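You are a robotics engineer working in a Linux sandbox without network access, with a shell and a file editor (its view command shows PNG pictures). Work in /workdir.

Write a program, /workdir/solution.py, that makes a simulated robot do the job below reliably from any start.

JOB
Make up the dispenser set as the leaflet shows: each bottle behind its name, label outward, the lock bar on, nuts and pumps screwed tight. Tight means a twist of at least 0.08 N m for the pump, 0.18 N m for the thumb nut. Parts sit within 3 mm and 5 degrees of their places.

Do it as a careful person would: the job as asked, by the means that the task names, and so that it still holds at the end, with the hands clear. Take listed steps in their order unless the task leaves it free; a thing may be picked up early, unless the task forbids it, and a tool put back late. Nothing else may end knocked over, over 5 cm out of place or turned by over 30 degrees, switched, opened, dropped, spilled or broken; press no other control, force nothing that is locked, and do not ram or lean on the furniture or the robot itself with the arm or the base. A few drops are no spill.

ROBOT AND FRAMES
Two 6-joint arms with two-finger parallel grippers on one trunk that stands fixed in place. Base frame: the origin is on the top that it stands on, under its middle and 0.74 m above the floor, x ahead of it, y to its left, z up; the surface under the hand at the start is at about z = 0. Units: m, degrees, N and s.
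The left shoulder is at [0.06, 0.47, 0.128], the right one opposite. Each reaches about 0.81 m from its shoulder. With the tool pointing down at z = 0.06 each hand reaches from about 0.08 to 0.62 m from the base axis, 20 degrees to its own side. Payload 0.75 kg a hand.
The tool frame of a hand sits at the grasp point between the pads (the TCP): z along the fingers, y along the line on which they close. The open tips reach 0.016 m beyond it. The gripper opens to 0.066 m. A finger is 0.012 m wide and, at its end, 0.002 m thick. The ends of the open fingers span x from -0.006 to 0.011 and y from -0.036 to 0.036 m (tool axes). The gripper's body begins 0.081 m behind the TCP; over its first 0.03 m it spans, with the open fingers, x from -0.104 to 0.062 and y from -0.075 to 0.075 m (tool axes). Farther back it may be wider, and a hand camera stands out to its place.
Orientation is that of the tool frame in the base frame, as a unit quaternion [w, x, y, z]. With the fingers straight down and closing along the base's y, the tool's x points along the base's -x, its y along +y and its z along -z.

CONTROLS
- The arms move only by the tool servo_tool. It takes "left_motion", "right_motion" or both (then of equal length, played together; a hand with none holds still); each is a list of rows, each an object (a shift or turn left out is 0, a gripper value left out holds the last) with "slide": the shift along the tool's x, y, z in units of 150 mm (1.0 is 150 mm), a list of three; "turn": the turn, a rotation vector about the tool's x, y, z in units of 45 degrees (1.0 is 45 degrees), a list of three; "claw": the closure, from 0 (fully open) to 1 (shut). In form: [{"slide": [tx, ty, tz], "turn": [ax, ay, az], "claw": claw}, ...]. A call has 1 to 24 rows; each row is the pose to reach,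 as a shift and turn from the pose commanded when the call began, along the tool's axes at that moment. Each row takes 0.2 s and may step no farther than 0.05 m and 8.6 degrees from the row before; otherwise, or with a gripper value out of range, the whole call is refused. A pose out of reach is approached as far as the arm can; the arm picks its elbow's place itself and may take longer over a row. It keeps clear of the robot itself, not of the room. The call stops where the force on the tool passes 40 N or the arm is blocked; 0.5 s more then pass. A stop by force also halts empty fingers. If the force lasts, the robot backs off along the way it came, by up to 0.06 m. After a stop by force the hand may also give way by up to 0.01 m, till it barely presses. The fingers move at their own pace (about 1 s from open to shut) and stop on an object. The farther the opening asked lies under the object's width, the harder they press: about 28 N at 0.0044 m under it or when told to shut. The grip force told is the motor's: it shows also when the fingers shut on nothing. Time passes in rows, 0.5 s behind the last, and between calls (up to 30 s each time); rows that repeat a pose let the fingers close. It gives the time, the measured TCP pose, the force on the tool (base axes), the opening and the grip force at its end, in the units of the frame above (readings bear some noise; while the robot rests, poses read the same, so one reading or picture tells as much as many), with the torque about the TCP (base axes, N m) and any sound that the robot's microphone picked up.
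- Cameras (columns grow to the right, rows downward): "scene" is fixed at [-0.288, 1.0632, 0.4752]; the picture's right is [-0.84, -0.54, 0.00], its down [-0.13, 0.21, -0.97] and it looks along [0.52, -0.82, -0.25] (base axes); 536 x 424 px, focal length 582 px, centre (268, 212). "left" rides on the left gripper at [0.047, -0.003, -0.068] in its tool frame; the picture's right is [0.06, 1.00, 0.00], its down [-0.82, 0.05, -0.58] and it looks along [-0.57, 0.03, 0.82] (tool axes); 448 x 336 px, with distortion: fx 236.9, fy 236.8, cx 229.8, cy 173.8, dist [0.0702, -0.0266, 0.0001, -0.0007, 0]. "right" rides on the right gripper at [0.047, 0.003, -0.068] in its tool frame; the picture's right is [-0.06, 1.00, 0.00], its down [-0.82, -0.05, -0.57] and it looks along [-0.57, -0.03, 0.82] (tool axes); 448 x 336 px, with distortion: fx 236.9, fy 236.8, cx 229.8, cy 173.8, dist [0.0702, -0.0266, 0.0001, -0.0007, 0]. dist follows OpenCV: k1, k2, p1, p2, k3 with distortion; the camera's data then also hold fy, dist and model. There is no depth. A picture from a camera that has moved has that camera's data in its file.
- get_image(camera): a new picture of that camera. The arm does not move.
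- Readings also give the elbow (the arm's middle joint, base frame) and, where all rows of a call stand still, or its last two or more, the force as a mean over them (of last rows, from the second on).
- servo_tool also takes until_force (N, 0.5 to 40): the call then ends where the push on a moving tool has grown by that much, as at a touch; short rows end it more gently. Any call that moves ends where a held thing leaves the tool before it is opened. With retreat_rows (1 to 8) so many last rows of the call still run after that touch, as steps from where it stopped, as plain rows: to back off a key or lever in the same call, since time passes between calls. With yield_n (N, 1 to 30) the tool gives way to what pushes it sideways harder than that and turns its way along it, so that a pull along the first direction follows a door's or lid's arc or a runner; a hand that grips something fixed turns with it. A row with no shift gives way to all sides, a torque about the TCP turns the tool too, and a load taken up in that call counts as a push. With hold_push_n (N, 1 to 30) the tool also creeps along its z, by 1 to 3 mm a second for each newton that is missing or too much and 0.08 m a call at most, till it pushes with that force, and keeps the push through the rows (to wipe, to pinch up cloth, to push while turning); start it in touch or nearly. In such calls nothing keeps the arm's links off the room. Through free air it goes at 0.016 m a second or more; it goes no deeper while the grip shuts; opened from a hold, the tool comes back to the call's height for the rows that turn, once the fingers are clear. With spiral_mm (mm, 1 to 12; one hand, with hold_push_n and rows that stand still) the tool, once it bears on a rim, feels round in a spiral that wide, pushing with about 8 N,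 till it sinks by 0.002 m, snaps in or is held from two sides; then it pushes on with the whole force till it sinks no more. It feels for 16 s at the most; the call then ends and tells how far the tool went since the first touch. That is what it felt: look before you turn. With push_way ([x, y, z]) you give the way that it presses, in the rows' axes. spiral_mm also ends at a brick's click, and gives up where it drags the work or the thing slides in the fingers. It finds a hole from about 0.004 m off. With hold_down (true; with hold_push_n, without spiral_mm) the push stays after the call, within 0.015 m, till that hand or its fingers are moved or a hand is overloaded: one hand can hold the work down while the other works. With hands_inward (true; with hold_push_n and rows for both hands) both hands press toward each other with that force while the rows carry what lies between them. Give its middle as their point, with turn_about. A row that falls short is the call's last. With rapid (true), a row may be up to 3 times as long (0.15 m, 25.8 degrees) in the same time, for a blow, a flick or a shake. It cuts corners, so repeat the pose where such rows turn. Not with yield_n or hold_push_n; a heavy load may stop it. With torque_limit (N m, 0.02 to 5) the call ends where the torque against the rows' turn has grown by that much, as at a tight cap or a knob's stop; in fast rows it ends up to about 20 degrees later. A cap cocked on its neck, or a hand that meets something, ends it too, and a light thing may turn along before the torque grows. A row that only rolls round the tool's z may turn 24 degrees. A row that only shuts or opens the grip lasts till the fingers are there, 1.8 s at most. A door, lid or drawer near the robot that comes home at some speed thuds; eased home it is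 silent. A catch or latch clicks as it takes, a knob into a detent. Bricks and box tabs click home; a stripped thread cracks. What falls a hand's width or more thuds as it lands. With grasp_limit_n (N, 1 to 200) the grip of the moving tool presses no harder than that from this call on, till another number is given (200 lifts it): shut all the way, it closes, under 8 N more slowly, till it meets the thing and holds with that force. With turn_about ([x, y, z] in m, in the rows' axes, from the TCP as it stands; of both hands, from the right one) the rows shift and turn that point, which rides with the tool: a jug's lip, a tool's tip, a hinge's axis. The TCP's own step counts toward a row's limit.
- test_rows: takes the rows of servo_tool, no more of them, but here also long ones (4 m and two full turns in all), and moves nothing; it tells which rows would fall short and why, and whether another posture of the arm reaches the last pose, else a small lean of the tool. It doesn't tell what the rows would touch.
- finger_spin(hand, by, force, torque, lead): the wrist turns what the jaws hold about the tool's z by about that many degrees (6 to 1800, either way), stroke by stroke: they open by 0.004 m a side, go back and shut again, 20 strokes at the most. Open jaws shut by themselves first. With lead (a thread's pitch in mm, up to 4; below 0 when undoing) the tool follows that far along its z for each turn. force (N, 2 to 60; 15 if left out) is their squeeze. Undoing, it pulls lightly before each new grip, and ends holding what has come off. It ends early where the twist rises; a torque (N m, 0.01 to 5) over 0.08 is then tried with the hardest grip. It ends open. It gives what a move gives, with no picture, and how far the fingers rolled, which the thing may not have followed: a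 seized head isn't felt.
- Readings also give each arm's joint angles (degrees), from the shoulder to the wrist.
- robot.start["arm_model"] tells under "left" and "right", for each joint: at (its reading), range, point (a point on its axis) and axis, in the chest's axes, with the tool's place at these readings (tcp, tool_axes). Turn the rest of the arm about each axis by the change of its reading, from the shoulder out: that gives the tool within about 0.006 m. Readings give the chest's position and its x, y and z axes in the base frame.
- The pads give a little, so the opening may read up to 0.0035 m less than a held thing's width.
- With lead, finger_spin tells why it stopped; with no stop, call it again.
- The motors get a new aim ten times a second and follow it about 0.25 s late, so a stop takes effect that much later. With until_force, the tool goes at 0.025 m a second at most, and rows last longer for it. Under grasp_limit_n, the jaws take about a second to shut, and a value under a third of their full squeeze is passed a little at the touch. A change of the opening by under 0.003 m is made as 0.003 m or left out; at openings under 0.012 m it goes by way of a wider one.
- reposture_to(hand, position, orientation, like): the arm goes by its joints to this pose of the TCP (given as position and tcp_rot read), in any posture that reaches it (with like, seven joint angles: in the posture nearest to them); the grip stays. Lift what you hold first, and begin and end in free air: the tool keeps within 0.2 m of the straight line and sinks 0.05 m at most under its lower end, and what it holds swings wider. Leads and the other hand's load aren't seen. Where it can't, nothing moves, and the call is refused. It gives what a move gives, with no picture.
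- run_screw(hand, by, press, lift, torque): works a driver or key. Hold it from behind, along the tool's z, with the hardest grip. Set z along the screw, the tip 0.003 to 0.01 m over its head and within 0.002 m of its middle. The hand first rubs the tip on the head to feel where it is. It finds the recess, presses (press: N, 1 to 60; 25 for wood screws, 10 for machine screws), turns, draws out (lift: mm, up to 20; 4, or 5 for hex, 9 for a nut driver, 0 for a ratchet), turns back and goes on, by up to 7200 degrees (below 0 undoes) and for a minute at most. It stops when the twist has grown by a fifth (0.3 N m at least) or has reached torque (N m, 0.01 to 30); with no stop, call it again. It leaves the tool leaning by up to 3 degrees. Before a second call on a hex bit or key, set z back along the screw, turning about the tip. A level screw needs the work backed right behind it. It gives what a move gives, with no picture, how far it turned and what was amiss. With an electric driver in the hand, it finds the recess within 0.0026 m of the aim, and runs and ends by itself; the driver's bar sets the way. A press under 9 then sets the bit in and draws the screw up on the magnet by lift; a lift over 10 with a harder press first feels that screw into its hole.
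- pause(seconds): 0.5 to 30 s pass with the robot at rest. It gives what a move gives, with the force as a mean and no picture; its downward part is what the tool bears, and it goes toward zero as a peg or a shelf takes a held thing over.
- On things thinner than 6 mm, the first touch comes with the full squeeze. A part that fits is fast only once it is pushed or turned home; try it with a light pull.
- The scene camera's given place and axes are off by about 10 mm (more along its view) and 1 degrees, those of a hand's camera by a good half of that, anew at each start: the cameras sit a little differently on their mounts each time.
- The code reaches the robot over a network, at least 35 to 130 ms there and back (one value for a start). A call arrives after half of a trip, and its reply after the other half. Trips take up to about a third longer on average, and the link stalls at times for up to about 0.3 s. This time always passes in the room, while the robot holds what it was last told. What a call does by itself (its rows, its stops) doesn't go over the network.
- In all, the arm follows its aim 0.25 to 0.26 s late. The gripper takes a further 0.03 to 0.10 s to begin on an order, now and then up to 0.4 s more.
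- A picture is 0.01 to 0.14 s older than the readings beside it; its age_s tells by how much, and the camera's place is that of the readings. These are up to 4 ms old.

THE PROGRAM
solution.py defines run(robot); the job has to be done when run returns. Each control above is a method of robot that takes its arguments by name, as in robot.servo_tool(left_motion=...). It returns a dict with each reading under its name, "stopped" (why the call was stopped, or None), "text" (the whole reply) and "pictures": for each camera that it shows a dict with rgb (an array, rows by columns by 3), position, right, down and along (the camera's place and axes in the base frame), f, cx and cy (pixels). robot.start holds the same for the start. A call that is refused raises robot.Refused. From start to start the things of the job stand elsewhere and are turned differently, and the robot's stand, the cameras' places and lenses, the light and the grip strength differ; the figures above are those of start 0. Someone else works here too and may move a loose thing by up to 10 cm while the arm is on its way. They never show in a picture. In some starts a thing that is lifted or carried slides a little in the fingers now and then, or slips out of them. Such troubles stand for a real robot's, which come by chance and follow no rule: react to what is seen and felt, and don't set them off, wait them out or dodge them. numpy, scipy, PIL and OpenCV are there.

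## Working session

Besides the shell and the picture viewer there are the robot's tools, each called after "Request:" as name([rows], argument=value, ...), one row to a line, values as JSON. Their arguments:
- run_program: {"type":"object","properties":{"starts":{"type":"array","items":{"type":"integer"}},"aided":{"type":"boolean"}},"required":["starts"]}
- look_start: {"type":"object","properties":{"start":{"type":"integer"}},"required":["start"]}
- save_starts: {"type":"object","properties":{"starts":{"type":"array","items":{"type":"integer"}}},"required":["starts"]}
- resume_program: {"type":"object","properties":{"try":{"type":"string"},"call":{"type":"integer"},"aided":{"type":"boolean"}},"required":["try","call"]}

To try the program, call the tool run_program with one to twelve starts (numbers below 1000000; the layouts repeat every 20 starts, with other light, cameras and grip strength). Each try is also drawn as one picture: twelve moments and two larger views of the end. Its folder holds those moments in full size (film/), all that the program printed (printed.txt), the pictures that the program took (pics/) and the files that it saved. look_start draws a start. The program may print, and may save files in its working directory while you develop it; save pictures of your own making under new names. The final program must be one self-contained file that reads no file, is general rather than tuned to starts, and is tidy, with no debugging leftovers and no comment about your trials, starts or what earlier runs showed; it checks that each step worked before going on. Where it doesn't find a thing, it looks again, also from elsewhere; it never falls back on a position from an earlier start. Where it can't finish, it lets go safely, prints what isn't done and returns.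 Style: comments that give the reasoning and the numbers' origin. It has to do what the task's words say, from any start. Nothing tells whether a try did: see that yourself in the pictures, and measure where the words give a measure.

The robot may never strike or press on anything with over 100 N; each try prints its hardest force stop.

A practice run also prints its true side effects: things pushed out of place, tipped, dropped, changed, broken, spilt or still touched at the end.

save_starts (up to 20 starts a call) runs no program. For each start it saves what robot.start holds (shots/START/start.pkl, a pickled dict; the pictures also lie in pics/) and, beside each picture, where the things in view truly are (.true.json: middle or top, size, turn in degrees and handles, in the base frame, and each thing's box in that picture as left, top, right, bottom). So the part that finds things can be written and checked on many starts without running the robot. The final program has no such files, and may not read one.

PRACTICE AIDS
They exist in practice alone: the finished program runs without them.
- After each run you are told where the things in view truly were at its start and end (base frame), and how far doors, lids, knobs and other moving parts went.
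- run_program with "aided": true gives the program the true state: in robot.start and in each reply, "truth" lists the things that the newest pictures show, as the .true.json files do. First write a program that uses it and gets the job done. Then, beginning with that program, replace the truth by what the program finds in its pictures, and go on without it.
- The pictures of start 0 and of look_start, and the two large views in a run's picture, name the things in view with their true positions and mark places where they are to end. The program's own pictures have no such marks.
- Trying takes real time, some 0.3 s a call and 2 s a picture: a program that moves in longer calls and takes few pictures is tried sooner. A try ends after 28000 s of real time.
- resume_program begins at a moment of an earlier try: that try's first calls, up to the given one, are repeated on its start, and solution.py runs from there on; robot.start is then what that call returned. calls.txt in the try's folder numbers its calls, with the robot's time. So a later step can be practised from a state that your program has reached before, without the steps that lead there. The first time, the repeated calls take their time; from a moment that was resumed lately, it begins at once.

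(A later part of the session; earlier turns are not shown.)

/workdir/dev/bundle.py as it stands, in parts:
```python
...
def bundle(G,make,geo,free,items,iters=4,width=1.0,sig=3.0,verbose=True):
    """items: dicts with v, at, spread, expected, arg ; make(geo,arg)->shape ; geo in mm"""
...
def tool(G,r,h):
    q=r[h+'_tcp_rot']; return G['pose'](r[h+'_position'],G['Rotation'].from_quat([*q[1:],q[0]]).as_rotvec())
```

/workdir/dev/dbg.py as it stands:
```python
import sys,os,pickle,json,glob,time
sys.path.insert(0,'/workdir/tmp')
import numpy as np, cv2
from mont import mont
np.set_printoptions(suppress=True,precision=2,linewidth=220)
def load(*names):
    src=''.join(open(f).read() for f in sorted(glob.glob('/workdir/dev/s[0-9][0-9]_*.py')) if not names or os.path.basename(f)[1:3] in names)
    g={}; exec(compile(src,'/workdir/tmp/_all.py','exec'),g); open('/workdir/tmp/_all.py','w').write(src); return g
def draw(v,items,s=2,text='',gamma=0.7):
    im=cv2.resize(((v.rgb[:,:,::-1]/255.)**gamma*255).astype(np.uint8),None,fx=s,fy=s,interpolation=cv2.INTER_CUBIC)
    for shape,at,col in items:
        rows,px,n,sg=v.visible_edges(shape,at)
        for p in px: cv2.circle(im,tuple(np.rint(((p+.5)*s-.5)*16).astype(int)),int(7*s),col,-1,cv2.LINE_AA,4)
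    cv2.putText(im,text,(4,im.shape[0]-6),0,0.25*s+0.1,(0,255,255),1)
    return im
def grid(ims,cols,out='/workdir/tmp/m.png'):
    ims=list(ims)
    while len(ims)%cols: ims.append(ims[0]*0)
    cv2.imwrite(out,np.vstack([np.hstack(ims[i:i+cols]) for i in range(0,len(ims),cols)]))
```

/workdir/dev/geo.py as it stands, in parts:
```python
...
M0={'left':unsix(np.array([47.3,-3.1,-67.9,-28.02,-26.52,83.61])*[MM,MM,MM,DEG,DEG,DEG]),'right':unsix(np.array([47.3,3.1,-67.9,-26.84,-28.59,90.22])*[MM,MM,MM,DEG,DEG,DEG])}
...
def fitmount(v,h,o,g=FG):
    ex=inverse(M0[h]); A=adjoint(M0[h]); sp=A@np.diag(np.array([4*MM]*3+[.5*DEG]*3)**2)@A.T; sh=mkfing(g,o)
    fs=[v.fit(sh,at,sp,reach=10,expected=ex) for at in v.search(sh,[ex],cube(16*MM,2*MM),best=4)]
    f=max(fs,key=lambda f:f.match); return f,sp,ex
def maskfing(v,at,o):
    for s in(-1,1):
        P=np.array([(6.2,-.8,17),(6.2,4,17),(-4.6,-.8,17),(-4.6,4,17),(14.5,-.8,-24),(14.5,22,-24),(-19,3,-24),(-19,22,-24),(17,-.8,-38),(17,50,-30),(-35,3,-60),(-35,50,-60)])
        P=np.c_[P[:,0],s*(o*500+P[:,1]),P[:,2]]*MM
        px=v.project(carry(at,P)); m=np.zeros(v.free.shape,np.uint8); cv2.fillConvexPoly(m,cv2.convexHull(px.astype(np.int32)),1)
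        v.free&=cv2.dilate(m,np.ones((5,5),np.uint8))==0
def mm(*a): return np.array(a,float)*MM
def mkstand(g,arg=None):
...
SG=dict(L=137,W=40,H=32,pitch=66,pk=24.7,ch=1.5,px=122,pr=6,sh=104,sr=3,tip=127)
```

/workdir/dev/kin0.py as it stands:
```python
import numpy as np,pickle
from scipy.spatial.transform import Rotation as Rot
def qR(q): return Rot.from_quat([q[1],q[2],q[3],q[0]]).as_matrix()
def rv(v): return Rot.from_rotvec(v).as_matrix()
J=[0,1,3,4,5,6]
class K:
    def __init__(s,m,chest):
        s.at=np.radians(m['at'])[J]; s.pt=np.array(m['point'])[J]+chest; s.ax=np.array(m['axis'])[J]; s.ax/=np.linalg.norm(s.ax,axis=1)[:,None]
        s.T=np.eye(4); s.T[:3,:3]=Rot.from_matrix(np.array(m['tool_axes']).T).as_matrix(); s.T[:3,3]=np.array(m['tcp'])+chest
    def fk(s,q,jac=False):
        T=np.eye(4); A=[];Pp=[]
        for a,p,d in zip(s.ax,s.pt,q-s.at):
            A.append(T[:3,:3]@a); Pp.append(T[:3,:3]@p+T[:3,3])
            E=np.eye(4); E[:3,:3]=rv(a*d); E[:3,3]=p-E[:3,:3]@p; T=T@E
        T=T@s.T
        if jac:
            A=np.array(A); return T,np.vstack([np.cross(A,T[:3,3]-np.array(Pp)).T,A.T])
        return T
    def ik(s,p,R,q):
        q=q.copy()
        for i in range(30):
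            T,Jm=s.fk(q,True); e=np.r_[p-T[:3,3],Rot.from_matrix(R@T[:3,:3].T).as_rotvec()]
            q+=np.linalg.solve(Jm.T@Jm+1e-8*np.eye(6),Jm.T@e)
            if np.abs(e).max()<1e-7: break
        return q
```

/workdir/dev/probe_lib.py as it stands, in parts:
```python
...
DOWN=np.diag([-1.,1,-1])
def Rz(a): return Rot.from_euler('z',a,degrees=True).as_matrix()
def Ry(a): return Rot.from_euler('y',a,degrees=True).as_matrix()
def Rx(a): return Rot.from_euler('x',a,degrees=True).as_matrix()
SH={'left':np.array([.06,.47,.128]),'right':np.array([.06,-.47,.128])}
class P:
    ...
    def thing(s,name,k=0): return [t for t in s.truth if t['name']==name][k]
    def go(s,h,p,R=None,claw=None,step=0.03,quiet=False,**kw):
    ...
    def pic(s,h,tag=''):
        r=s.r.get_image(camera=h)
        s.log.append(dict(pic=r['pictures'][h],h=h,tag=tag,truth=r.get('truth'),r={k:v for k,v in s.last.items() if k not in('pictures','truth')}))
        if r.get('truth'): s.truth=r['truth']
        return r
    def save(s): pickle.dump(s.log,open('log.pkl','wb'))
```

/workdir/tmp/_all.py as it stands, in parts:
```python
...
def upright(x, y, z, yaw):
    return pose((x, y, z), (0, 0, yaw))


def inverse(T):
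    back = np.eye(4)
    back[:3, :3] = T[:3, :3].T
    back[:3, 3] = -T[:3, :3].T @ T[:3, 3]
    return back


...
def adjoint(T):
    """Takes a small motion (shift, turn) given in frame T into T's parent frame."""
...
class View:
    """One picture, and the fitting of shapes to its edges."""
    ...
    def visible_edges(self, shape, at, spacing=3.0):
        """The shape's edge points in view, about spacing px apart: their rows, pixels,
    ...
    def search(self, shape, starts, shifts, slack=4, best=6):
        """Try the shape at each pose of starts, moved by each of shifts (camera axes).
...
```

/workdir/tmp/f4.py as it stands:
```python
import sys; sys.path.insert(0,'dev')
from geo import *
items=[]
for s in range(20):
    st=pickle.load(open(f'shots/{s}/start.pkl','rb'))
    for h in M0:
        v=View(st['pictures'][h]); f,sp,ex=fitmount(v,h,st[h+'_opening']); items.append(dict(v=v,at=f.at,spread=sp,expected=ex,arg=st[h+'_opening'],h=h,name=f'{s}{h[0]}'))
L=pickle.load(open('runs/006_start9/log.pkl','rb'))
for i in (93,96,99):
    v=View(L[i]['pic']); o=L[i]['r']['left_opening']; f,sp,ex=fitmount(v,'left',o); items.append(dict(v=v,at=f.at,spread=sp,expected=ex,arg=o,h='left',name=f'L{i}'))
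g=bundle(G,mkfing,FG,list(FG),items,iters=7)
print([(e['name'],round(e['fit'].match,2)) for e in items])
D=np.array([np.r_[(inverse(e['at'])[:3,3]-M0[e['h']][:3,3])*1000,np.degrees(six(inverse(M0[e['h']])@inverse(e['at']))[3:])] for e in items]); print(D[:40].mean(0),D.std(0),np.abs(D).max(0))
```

```bash
cd /workdir; sed -i "s/^FG=.*/FG={'w': 4.85, 'y0': 0.0, 'y1': 2.0, 'xc': 12.82, 'yc': 19.65, 'xd': -19.12, 'yd': 3.85, 'x0': 2.5, 'z0': 0.0}/" dev/geo.py; sed -i "s/list(FG),items/['w','xc','yc','xd','yd'],items/" tmp/f4.py; python3 tmp/f4.py | cut -c1-200
cat > tmp/f5.py <<'E'
import sys; sys.path.insert(0,'dev')
from geo import *
items=[]
def tru(e,name):
    t=[t for t in (e['truth'] or []) if t['name']==name]; return t[0] if t else None
a=np.arange(-.05,.051,.005); XY=np.array([(x,y,z) for x in a for y in a for z in(-.01,0,.01)])
for run,s in(('006_start9',9),('004_start10',10),('005_start16',16)):
    st=pickle.load(open(f'shots/{s}/start.pkl','rb')); L=pickle.load(open(f'runs/{run}/log.pkl','rb'))
    mount={h:fitmount(View(st['pictures'][h]),h,st[h+'_opening'])[0].at for h in M0}
    last=None
    for i,e in enumerate(L):
        if 'pic' not in e or e['h']=='scene': continue
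        t=tru(e,'dispenser stand'); h=e['h']
        if not t: continue
        v=View(e['pic']); maskfing(v,mount[h],e['r'][h+'_opening'])
        cam=tool(G,e['r'],h)@inverse(mount[h]); W=upright(*t['centre'][:2],0,t['yaw']*DEG); ex=inverse(cam)@W
        A=adjoint(inverse(ex)); sp=A@np.diag(np.array([12*MM]*3+[3*DEG]*3)**2)@A.T
        sh=mkstand(SG); t0=time.time()
        if len(v.visible_edges(sh,ex)[0])<60: continue
        c=v.search(sh,[ex@upright(0,0,0,d*DEG) for d in(-4,0,4)],XY@cam[:3,:3],best=5); t1=time.time()
        fs=[v.fit(sh,at,sp,reach=14,expected=ex) for at in c]; f=max(fs,key=lambda f:f.match*f.count**.3)
        d=six(inverse(tool(G,e['r'],h))@W@inverse(f.at)@mount[h])
        if e['tag']!='sweep': print(run,i,h,f.count,[round(x.match,2) for x in fs],d[:3]*1000,np.degrees(d[3:]),'%.2f %.2f'%(t1-t0,time.time()-t1))
        items.append(dict(v=v,at=f.at,spread=sp,expected=ex,fit=f,name=f'{s}-{i}',tag=e['tag'],h=h,W=W,r=e['r'],mount=mount[h],run=s))
grid([draw(e['v'],[(mkstand(SG),e['at'],(0,0,255))],1,e['name']+' %.2f'%e['fit'].match) for e in items if e['tag']!='sweep'][::2][:16],4)
for e in items: e['v'].maps={}; e['fit']=(e['fit'].match,e['fit'].count); e['v']=e['v'].__dict__
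pickle.dump(items,open('tmp/stand_items.pkl','wb'))
E
python3 tmp/f5.py
```

```text
match 0.928 {'w': 4.94, 'xc': 12.93, 'yc': 19.54, 'xd': -18.86, 'yd': 3.72}
match 0.929 {'w': 4.93, 'xc': 12.91, 'yc': 19.57, 'xd': -18.9, 'yd': 3.74}
match 0.929 {'w': 4.93, 'xc': 12.91, 'yc': 19.56, 'xd': -18.9, 'yd': 3.74}
sd {'w': 0.04, 'xc': 0.25, 'yc': 0.77, 'xd': 0.38, 'yd': 0.19}
[('0l', 0.87), ('0r', 0.82), ('1l', 0.94), ('1r', 0.96), ('2l', 0.91), ('2r', 0.91), ('3l', 0.94), ('3r', 0.97), ('4l', 0.91), ('4r', 0.95), ('5l', 0.98), ('5r', 0.91), ('6l', 0.97), ('6r', 0.96), ('7
[-0.3  -0.16 -1.47 -0.03  0.03 -0.05] [4.56 3.91 5.02 0.24 0.21 0.37] [ 9.49 12.22 11.84  0.73  0.54  0.82]
006_start9 1 right 274 [0.8, 0.8, 0.8, 0.8, 0.8] [-3.41 -0.81  6.1 ] [ 1.46 -2.33  0.15] 0.13 0.09
006_start9 3 right 296 [0.84, 0.84, 0.84] [-0.4  -0.61  7.94] [2.36 1.26 0.66] 0.13 0.06
006_start9 7 right 297 [0.77, 0.77, 0.77] [-1.6   1.06  6.75] [2.17 1.77 0.45] 0.14 0.06
006_start9 9 right 234 [0.25, 0.48, 0.26, 0.45, 0.22] [ 4.65 -6.38 -3.95] [-1.67  6.02 -3.79] 0.13 0.09
006_start9 13 left 473 [0.57, 0.77, 0.56, 0.57, 0.65] [-1.84 -4.71  3.91] [-0.93 -3.98 -3.71] 0.13 0.11
006_start9 15 left 447 [0.82, 0.81, 0.82, 0.82, 0.82] [-1.61 -2.88  4.23] [-0.88 -3.81 -3.71] 0.13 0.10
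006_start9 17 left 378 [0.86, 0.47, 0.46, 0.39, 0.47] [ 0.06 -4.44  4.64] [-1.5  -3.84 -2.61] 0.13 0.10
006_start9 19 left 344 [0.39, 0.28, 0.34, 0.33, 0.7] [-0.61 -4.88  5.34] [-2.1  -3.53 -2.29] 0.12 0.09
006_start9 21 left 329 [0.27, 0.78, 0.3, 0.53, 0.41] [-0.46 -5.38  3.82] [-0.89 -3.06 -1.39] 0.10 0.09
006_start9 27 left 488 [0.81, 0.79, 0.7, 0.35, 0.4] [-4.64 -1.23  4.26] [-2.33 -3.25 -3.14] 0.13 0.10
006_start9 90 left 517 [0.83, 0.83, 0.77, 0.75, 0.77] [-4.75 -1.44  3.72] [-2.31 -3.33 -3.24] 0.13 0.11
006_start9 93 left 495 [0.83, 0.69, 0.69, 0.36, 0.39] [-4.76 -1.19  3.99] [-2.33 -3.34 -3.25] 0.14 0.10
006_start9 96 left 439 [0.8, 0.81, 0.67, 0.38, 0.32] [-4.75 -1.05  3.83] [-2.26 -3.25 -3.26] 0.14 0.10
006_start9 99 left 334 [0.82, 0.75, 0.74, 0.34, 0.7] [-4.64 -1.1   4.09] [-2.27 -3.3  -3.16] 0.14 0.08
006_start9 102 left 270 [0.81, 0.81, 0.77, 0.76, 0.73] [-4.72 -1.08  4.  ] [-2.32 -3.42 -3.23] 0.13 0.08
006_start9 105 left 511 [0.82, 0.82, 0.76, 0.74, 0.79] [-4.77 -1.14  3.96] [-2.35 -3.32 -3.29] 0.13 0.10
006_start9 107 left 382 [0.91, 0.91, 0.92, 0.91, 0.91] [-0.09  5.17  3.66] [-3.32  2.66 -2.97] 0.13 0.09
004_start10 1 right 315 [0.72, 0.73, 0.73, 0.73, 0.72] [ 3.91  4.55 -0.2 ] [-1.52  0.67 -4.95] 0.13 0.09
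004_start10 3 right 142 [0.89, 0.82, 0.89, 0.8, 0.83] [5.82 5.97 2.98] [-1.48 -0.04 -3.9 ] 0.12 0.07
004_start10 9 right 415 [0.67, 0.68] [-1.84  1.75  2.15] [ 0.16 -1.75 -4.14] 0.13 0.04
004_start10 11 right 310 [0.55, 0.54, 0.55, 0.54, 0.55] [-1.51 -1.92 -1.55] [ 1.93 -0.55 -4.  ] 0.14 0.10
004_start10 14 right 358 [0.7, 0.7, 0.7, 0.7] [-2.36  4.    1.45] [ 0.06 -1.69 -4.35] 0.14 0.08
004_start10 16 right 256 [0.9, 0.9, 0.9, 0.9, 0.9] [ 2.41  4.65 -1.95] [-0.88  0.59 -4.72] 0.14 0.08
004_start10 21 left 375 [0.73, 0.73, 0.73, 0.74] [-1.81  0.56  2.95] [-0.62 -1.12 -0.17] 0.14 0.08
004_start10 23 left 486 [0.74, 0.74, 0.74, 0.74, 0.74] [-1.2   0.63  2.21] [-0.59 -1.26 -0.04] 0.14 0.11
004_start10 25 left 472 [0.69, 0.69, 0.69, 0.42, 0.69] [-0.88  0.98  5.35] [ 0.13 -1.43  0.25] 0.14 0.10
004_start10 27 left 355 [0.86, 0.86, 0.85] [1.56 2.59 4.82] [-0.73  0.82 -0.01] 0.14 0.06
004_start10 29 left 359 [0.8, 0.81, 0.81, 0.81] [1.47 1.32 6.18] [-0.83  0.52  0.19] 0.14 0.07
004_start10 31 left 357 [0.76, 0.76, 0.76, 0.76, 0.76] [-0.58  0.71  3.57] [-1.36  0.95 -0.08] 0.14 0.09
005_start16 2 left 388 [0.79, 0.79, 0.79, 0.42, 0.79] [ 3.8  -0.04  0.81] [ 2.36  4.8  -4.57] 0.12 0.09
005_start16 4 left 339 [0.85, 0.85, 0.56, 0.85, 0.45] [3.68 2.09 1.46] [ 2.53  4.37 -6.3 ] 0.12 0.08
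005_start16 6 left 352 [0.85, 0.51, 0.51, 0.42, 0.42] [3.42 2.29 1.28] [ 2.29  4.25 -6.63] 0.12 0.08
005_start16 8 left 302 [0.51, 0.46, 0.75, 0.35, 0.48] [2.39 2.54 0.91] [-1.8   3.53 -7.  ] 0.13 0.08
005_start16 10 left 213 [0.62, 0.62, 0.9, 0.55, 0.54] [2.65 2.24 0.28] [ 1.77  4.17 -6.89] 0.12 0.07
005_start16 12 left 219 [0.64, 0.52, 0.79, 0.79, 0.41] [3.18 1.77 1.91] [-0.77  4.81 -6.91] 0.13 0.07
005_start16 16 left 266 [0.48, 0.23, 0.6, 0.39, 0.24] [ 2.93  0.52 -6.81] [-9.32  5.24 -7.52] 0.13 0.08
005_start16 19 left 317 [0.27, 0.81, 0.59, 0.48, 0.81] [4.96 0.1  1.37] [ 4.08  1.86 -6.77] 0.13 0.08
005_start16 23 left 383 [0.75, 0.75, 0.54, 0.75, 0.57] [ 1.12 -5.38 -0.99] [ 3.6   3.9  -4.96] 0.13 0.09
```

View /workdir/tmp/m.png

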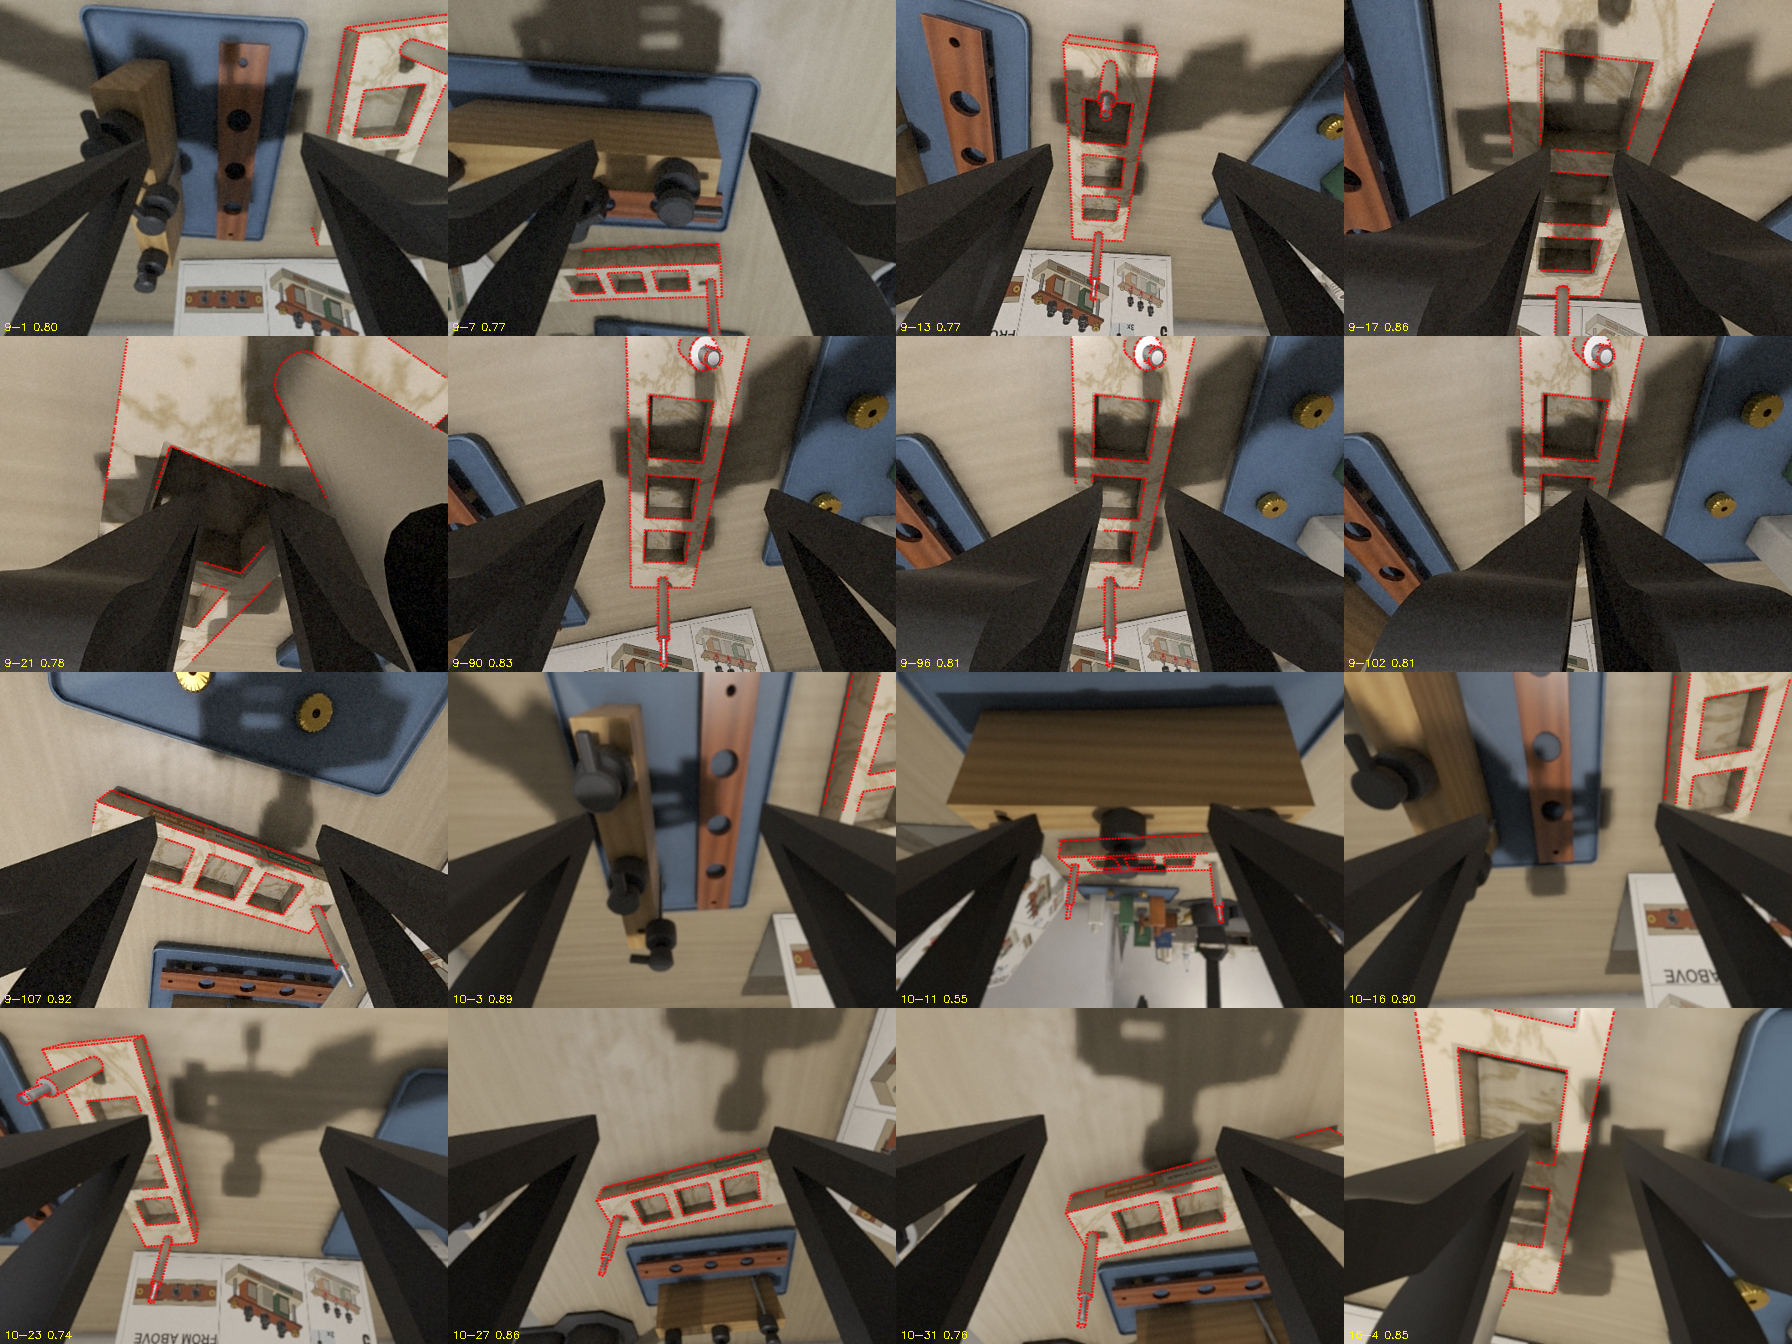

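```bash
cd /workdir; cat > tmp/f6.py <<'E'
import sys; sys.path.insert(0,'dev')
from geo import *
import kin0
items=pickle.load(open('tmp/stand_items.pkl','rb'))
for e in items: v=View.__new__(View); v.__dict__=e['v']; e['v']=v
use=[e for k,e in enumerate(items) if e['fit'][0]>0.68 and (e['tag'] not in('sweep','claw') or k%8==0)]
g=bundle(G,mkstand,SG,[k for k in SG if k not in('L',)],use,iters=7)
for e in items:
    if e['tag']=='sweep':
        f=e['v'].fit(mkstand(g),e['at'],e['spread'],reach=4,expected=e['expected']); T=tool(G,e['r'],e['h'])
        d=six(inverse(T)@e['W']@inverse(f.at)@e['mount']); print(T[:3,3]*1000,d[:3]*1000,np.degrees(d[3:]),e['r']['left_wrist_force'],e['r']['left_wrist_torque'])
E
python3 tmp/f6.py
```

```text
match 0.800 {'W': 40.1, 'H': 33.93, 'pitch': 66.31, 'pk': 24.84, 'ch': 1.44, 'px': 122.07, 'pr': 5.93, 'sh': 106.91, 'sr': 2.82, 'tip': 128.76}
match 0.815 {'W': 40.09, 'H': 34.98, 'pitch': 66.31, 'pk': 24.82, 'ch': 1.44, 'px': 122.01, 'pr': 5.94, 'sh': 108.16, 'sr': 2.72, 'tip': 128.91}
match 0.816 {'W': 40.08, 'H': 35.0, 'pitch': 66.3, 'pk': 24.82, 'ch': 1.44, 'px': 122.02, 'pr': 5.93, 'sh': 108.22, 'sr': 2.72, 'tip': 128.41}
sd {'W': 0.04, 'H': 0.24, 'pitch': 0.06, 'pk': 0.03, 'ch': 0.09, 'px': 0.08, 'pr': 0.03, 'sh': 0.35, 'sr': 0.05, 'tip': 0.38}
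[240.2 123.8 173. ] [-4.77 -1.94  0.6 ] [-2.51 -3.25 -3.35] [0.3, -0.1, 2.8] [0.1, 0.03, 0.01]
[237.5 122.2 171.4] [-4.52 -1.85  1.22] [-2.49 -3.19 -3.27] [-1.0, 2.3, 0.7] [0.0, -0.05, -0.09]
[235.  121.7 167.9] [-4.55 -1.56  0.5 ] [-2.41 -3.25 -3.29] [-2.0, 5.8, -0.3] [-0.02, -0.02, -0.09]
[232.4 120.5 167.7] [-4.59 -1.71  0.77] [-2.47 -3.3  -3.42] [-2.3, 4.9, -2.1] [-0.01, -0.09, -0.07]
[229.3 119.1 167.3] [-4.66 -1.87  0.4 ] [-2.55 -3.19 -3.38] [-2.0, 5.3, -2.0] [-0.02, -0.07, -0.07]
[228.4 117.1 166.6] [-4.56 -1.86  0.66] [-2.53 -3.3  -3.39] [-2.0, 4.9, -1.8] [-0.08, -0.05, -0.07]
[228.4 116.8 166.9] [-4.46 -1.86  0.63] [-2.53 -3.3  -3.39] [-2.6, 3.9, -0.9] [-0.05, -0.06, -0.01]
[229.3 116.9 166.9] [-4.75 -1.79  0.63] [-2.49 -3.31 -3.35] [-2.0, 0.3, -0.1] [-0.01, 0.05, 0.02]
[231.5 118.  166.9] [-4.61 -1.97  0.74] [-2.61 -3.21 -3.35] [-0.5, -0.5, -0.7] [0.04, 0.1, 0.08]
[233.9 118.4 164.5] [-4.94 -1.55  0.73] [-2.46 -3.27 -3.29] [1.5, -6.4, 0.7] [0.07, 0.07, 0.09]
[236.  119.7 164.5] [-4.61 -1.58  0.97] [-2.32 -3.25 -3.22] [3.4, -5.5, 0.5] [0.08, 0.09, 0.07]
[238.1 121.1 164.2] [-4.76 -1.49  0.41] [-2.44 -3.45 -3.21] [1.3, -6.4, 0.0] [0.05, 0.1, 0.06]
[240.6 123.6 164.6] [-4.71 -1.58  0.6 ] [-2.5  -3.29 -3.25] [2.2, -5.9, 1.1] [0.04, 0.07, 0.1]
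[242.5 124.9 164.5] [-4.71 -1.66  0.52] [-2.44 -3.26 -3.2 ] [2.3, -5.2, -0.3] [-0.06, 0.02, 0.08]
[245.2 126.2 165.6] [-4.23 -1.79  0.2 ] [-2.53 -3.45 -3.24] [1.7, -6.2, 0.5] [-0.01, 0.05, 0.06]
[245.7 127.6 167.2] [-4.42 -1.5   0.27] [-2.5  -3.23 -3.22] [2.9, -6.2, 1.1] [0.04, 0.1, 0.11]
[248.1 129.8 168.3] [-4.23 -1.43  0.77] [-2.6  -3.32 -3.12] [1.6, -4.9, 0.2] [-0.02, 0.04, 0.09]
[250.5 131.6 168.5] [-4.63 -2.02  0.64] [-2.83 -3.15 -3.16] [2.3, -6.1, 0.5] [0.03, 0.12, 0.1]
[251.  131.4 168.5] [-4.96 -1.99  0.91] [-2.77 -3.23 -3.15] [3.4, -5.7, 1.4] [0.06, 0.04, 0.01]
[250.  133.1 168.4] [-4.39 -1.93  0.3 ] [-2.76 -3.33 -3.2 ] [-1.5, 3.1, -2.8] [-0.03, -0.07, -0.06]
[247.3 131.6 168.7] [-4.53 -1.12  0.71] [-2.4  -3.41 -3.24] [-0.2, 1.8, -1.3] [0.07, 0.0, -0.09]
[245.9 130.6 168.8] [-4.24 -1.3   0.72] [-2.48 -3.32 -3.21] [-0.8, 1.8, -0.7] [0.07, -0.02, -0.04]
[242.1 129.1 169.7] [-4.81 -1.42 -0.01] [-2.41 -3.07 -3.22] [-1.9, 6.0, -1.8] [-0.07, -0.08, -0.11]
[241.  127.5 168.8] [-4.52 -1.94  0.55] [-2.58 -3.32 -3.18] [-2.0, 5.5, -2.0] [-0.03, -0.08, -0.07]
[238.9 126.2 168.9] [-4.64 -1.7   0.42] [-2.52 -3.35 -3.17] [-2.1, 5.5, -2.3] [-0.07, -0.07, -0.11]
[236.7 123.8 168.2] [-4.64 -1.52  0.74] [-2.56 -3.17 -3.16] [-1.5, 5.1, -1.6] [-0.06, -0.07, -0.1]
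[234.2 122.5 168. ] [-4.77 -1.68  0.61] [-2.48 -3.28 -3.29] [-2.9, 5.1, -2.2] [-0.02, -0.06, -0.08]
[232.3 121.4 166.9] [-4.73 -1.81  0.42] [-2.59 -3.32 -3.35] [-2.0, 5.6, -2.0] [-0.02, -0.11, -0.08]
[229.8 119.9 166.9] [-4.71 -1.61  0.73] [-2.47 -3.27 -3.32] [-1.3, 2.6, -0.8] [0.06, -0.03, -0.11]
[227.9 117.9 165.6] [-4.68 -1.81  0.67] [-2.57 -3.3  -3.33] [-1.7, 5.5, -1.1] [0.0, -0.08, -0.09]
```

```bash
cd /workdir
cat > dev/p5.py <<'E'
def run(robot):
    p=P(robot); rng=np.random.default_rng(1)
    st=p.thing('dispenser stand'); c=np.array(st['centre'])
    p.go('right',[0.2,-0.35,0.25],DOWN,quiet=True); p.go('left',[0.2,0.35,0.25],DOWN,quiet=True)
    for h,sg in(('left',1),('right',-1)):
        k=K(robot.start['arm_model'][h],np.array([0,0,.128])); q=np.radians(p.last[h+'_joint angles'])[J]; n=0
        for tries in range(5000):
            pos=np.array([rng.uniform(.15,.48),sg*rng.uniform(-.02,.38),rng.uniform(.19,.27)])
            d=c-pos; az=np.degrees(np.arctan2(d[1],d[0])); dist=np.hypot(d[0],d[1])
            yaw=az+rng.uniform(-25,25) if dist>0.1 else rng.uniform(-150,150)
            R=Rz(yaw)@Ry(-rng.uniform(-20,35))@Rx(rng.uniform(-10,10))@DOWN
            if np.linalg.norm(pos-.2*R[:,2]-SH[h])>0.585: continue
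            cam=pos+R@[.047,0,-.068]; dd=R.T@(c-[0,0,.03]-cam); el=np.degrees(np.arctan2(-dd[0],dd[2]))
            if not 10<el<32: continue
            if np.degrees(Rot.from_matrix(p.cmd[h][1].T@R).magnitude())>100: continue
            q2=k.ik(pos,R,q)
            if np.abs(np.degrees(q2[5]))>160 or abs(np.degrees(q2[3]))>90 or not 20<np.degrees(q2[4])<120: continue
            r=p.go(h,pos,R,quiet=True); q=q2
            if np.linalg.norm(r[h+'_position']-pos)>0.015: print('off',r['text'][-300:])
            robot.pause(seconds=0.5) if 0 else None
            p.pic(h,'cal'); n+=1
            if n>=22: break
        p.go(h,[0.2,sg*0.35,0.25],quiet=True); p.go(h,[0.2,sg*0.35,0.25],DOWN,quiet=True)
    p.save()
E
cat dev/probe_lib.py dev/kin0.py dev/p5.py > solution.py
```

```text
(no output)
```

Request:
run_program(starts=[1,16,13], aided=true)

```text
start 1: the program ran to its end; ended at 100 s after 94 calls; force stops 0; side effects: none; picture: runs/007_start1/film.png
truly, at the start (base frame, m): dispenser stand middle [0.319, 0.011, 0.064], turned -6.0 degrees; shampoo bottle middle [0.38, 0.36, 0.068], turned -92.0 degrees; conditioner bottle middle [0.48, 0.356, 0.068], turned -92.0 degrees; body wash bottle middle [0.28, 0.364, 0.068], turned -92.0 degrees; lock bar middle [0.377, -0.172, 0.024], turned -8.0 degrees; pump middle [0.274, -0.249, 0.074], turned -98.0 degrees; pump middle [0.358, -0.26, 0.074], turned -98.0 degrees; pump middle [0.443, -0.271, 0.074], turned -98.0 degrees; thumb nut middle [0.327, 0.277, 0.016], turned -2.0 degrees; thumb nut middle [0.427, 0.273, 0.016], turned -2.0 degrees; blue pump tray middle [0.371, -0.216, 0.047], turned -98.0 degrees; blue bottle tray middle [0.379, 0.325, 0.007], turned -92.0 degrees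; dispenser leaflet middle [0.684, 0.057, 0.133], turned -91.0 degrees
truly, at the end (base frame, m): dispenser stand middle [0.319, 0.011, 0.064], turned -6.0 degrees; shampoo bottle middle [0.38, 0.36, 0.068], turned -92.0 degrees; conditioner bottle middle [0.48, 0.356, 0.068], turned -92.0 degrees; body wash bottle middle [0.28, 0.364, 0.068], turned -92.0 degrees; lock bar middle [0.377, -0.172, 0.024], turned -8.0 degrees; pump middle [0.274, -0.249, 0.074], turned -98.0 degrees; pump middle [0.358, -0.26, 0.074], turned -98.0 degrees; pump middle [0.443, -0.271, 0.074], turned -98.0 degrees; thumb nut middle [0.327, 0.277, 0.016], turned -2.0 degrees; thumb nut middle [0.427, 0.273, 0.016], turned -2.0 degrees; blue pump tray middle [0.371, -0.216, 0.047], turned -98.0 degrees; blue bottle tray middle [0.379, 0.325, 0.007], turned -92.0 degrees; spindle middle [0.295, 0.64, 0.056], turned 0.0 degrees; spindle middle [0.295, 0.69, 0.056], turned 0.0 degrees; spindle holder middle [0.295, 0.715, 0.011], turned -90.0 degrees; spindle middle [0.295, 0.74, 0.056], turned 0.0 degrees
off  N
chest position: [0.0001, 0.0001, 0.1281]
chest axes: [[1.0, 0.0, 0.0], [0.0, 1.0, 0.0], [0.0, 0.0, 1.0]]
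hardest press of base, trunk or arm so far: 55 N
stops so far: 2
stopped in row 3 (right hand): the arm was blocked (upper arm on something outside); the commanded pose is now the measured one

start 16: the program ran to its end; ended at 111 s after 94 calls; force stops 0; side effects: none; picture: runs/007_start16/film.png
truly, at the start (base frame, m): dispenser stand middle [0.326, 0.08, 0.064], turned 7.0 degrees; shampoo bottle middle [0.347, 0.359, 0.068], turned -70.0 degrees; conditioner bottle middle [0.441, 0.393, 0.068], turned -70.0 degrees; body wash bottle middle [0.253, 0.324, 0.068], turned -70.0 degrees; lock bar middle [0.341, -0.143, 0.024], turned 12.0 degrees; pump middle [0.271, -0.25, 0.074], turned -78.0 degrees; pump middle [0.354, -0.232, 0.074], turned -78.0 degrees; pump middle [0.437, -0.214, 0.074], turned -78.0 degrees; thumb nut middle [0.33, 0.261, 0.016], turned 20.0 degrees; thumb nut middle [0.423, 0.296, 0.016], turned 20.0 degrees; blue pump tray middle [0.351, -0.187, 0.047], turned -78.0 degrees; blue bottle tray middle [0.359, 0.326, 0.007], turned -70.0 degrees; dispenser leaflet middle [0.689, 0.027, 0.133], turned -94.0 degrees
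truly, at the end (base frame, m): dispenser stand middle [0.326, 0.08, 0.064], turned 7.0 degrees; shampoo bottle middle [0.347, 0.359, 0.068], turned -70.0 degrees; conditioner bottle middle [0.441, 0.393, 0.068], turned -70.0 degrees; body wash bottle middle [0.253, 0.324, 0.068], turned -70.0 degrees; lock bar middle [0.341, -0.143, 0.024], turned 12.0 degrees; pump middle [0.271, -0.25, 0.074], turned -78.0 degrees; pump middle [0.354, -0.232, 0.074], turned -78.0 degrees; pump middle [0.437, -0.214, 0.074], turned -78.0 degrees; thumb nut middle [0.33, 0.261, 0.016], turned 20.0 degrees; thumb nut middle [0.423, 0.296, 0.016], turned 20.0 degrees; blue pump tray middle [0.351, -0.187, 0.047], turned -78.0 degrees; blue bottle tray middle [0.359, 0.326, 0.007], turned -70.0 degrees; divider middle [0.185, 0.643, 0.044], turned -90.0 degrees; spindle middle [0.295, 0.64, 0.056], turned 0.0 degrees; divider middle [0.185, 0.691, 0.044], turned -90.0 degrees; spindle middle [0.295, 0.69, 0.056], turned 0.0 degrees
off hest position: [0.0, 0.0001, 0.1278]
chest axes: [[1.0, -0.0001, 0.0], [0.0001, 1.0, 0.0], [0.0, 0.0, 1.0]]
hardest press of base, trunk or arm so far: 36 N
stops so far: 2
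stopped in row 4 (right hand): the arm was blocked (upper arm on something outside); the commanded pose is now the measured one

start 13: the program ran to its end; ended at 101 s after 94 calls; force stops 0; side effects: none; picture: runs/007_start13/film.png
truly, at the start (base frame, m): dispenser stand middle [0.312, 0.069, 0.064], turned 39.0 degrees; shampoo bottle middle [0.367, 0.349, 0.068], turned -93.0 degrees; conditioner bottle middle [0.467, 0.344, 0.068], turned -93.0 degrees; body wash bottle middle [0.267, 0.353, 0.068], turned -93.0 degrees; lock bar middle [0.346, -0.184, 0.024], turned 8.0 degrees; pump middle [0.268, -0.286, 0.074], turned -82.0 degrees; pump middle [0.352, -0.274, 0.074], turned -82.0 degrees; pump middle [0.436, -0.263, 0.074], turned -82.0 degrees; thumb nut middle [0.313, 0.266, 0.016], turned -3.0 degrees; thumb nut middle [0.413, 0.262, 0.016], turned -3.0 degrees; blue pump tray middle [0.352, -0.229, 0.047], turned -82.0 degrees; blue bottle tray middle [0.365, 0.314, 0.007], turned -93.0 degrees; dispenser leaflet middle [0.697, -0.014, 0.133], turned -104.0 degrees
truly, at the end (base frame, m): dispenser stand middle [0.312, 0.069, 0.064], turned 39.0 degrees; shampoo bottle middle [0.367, 0.349, 0.068], turned -93.0 degrees; conditioner bottle middle [0.467, 0.344, 0.068], turned -93.0 degrees; body wash bottle middle [0.267, 0.353, 0.068], turned -93.0 degrees; lock bar middle [0.346, -0.184, 0.024], turned 8.0 degrees; pump middle [0.268, -0.286, 0.074], turned -82.0 degrees; pump middle [0.352, -0.274, 0.074], turned -82.0 degrees; pump middle [0.436, -0.263, 0.074], turned -82.0 degrees; thumb nut middle [0.313, 0.266, 0.016], turned -3.0 degrees; thumb nut middle [0.413, 0.262, 0.016], turned -3.0 degrees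; blue pump tray middle [0.352, -0.229, 0.047], turned -82.0 degrees; blue bottle tray middle [0.365, 0.314, 0.007], turned -93.0 degrees; spindle middle [0.295, 0.64, 0.056], turned 0.0 degrees; spindle middle [0.295, 0.69, 0.056], turned 0.0 degrees; divider holder middle [0.185, 0.715, 0.008], turned -90.0 degrees; spindle holder middle [0.295, 0.715, 0.011], turned -90.0 degrees
off  N
chest position: [0.0, 0.0, 0.128]
chest axes: [[1.0, -0.0001, 0.0], [0.0001, 1.0, 0.0], [0.0, 0.0, 1.0]]
hardest press of base, trunk or arm so far: 56 N
stops so far: 2
stopped in row 4 (right hand): the arm was blocked (upper arm on something outside); the commanded pose is now the measured one
```

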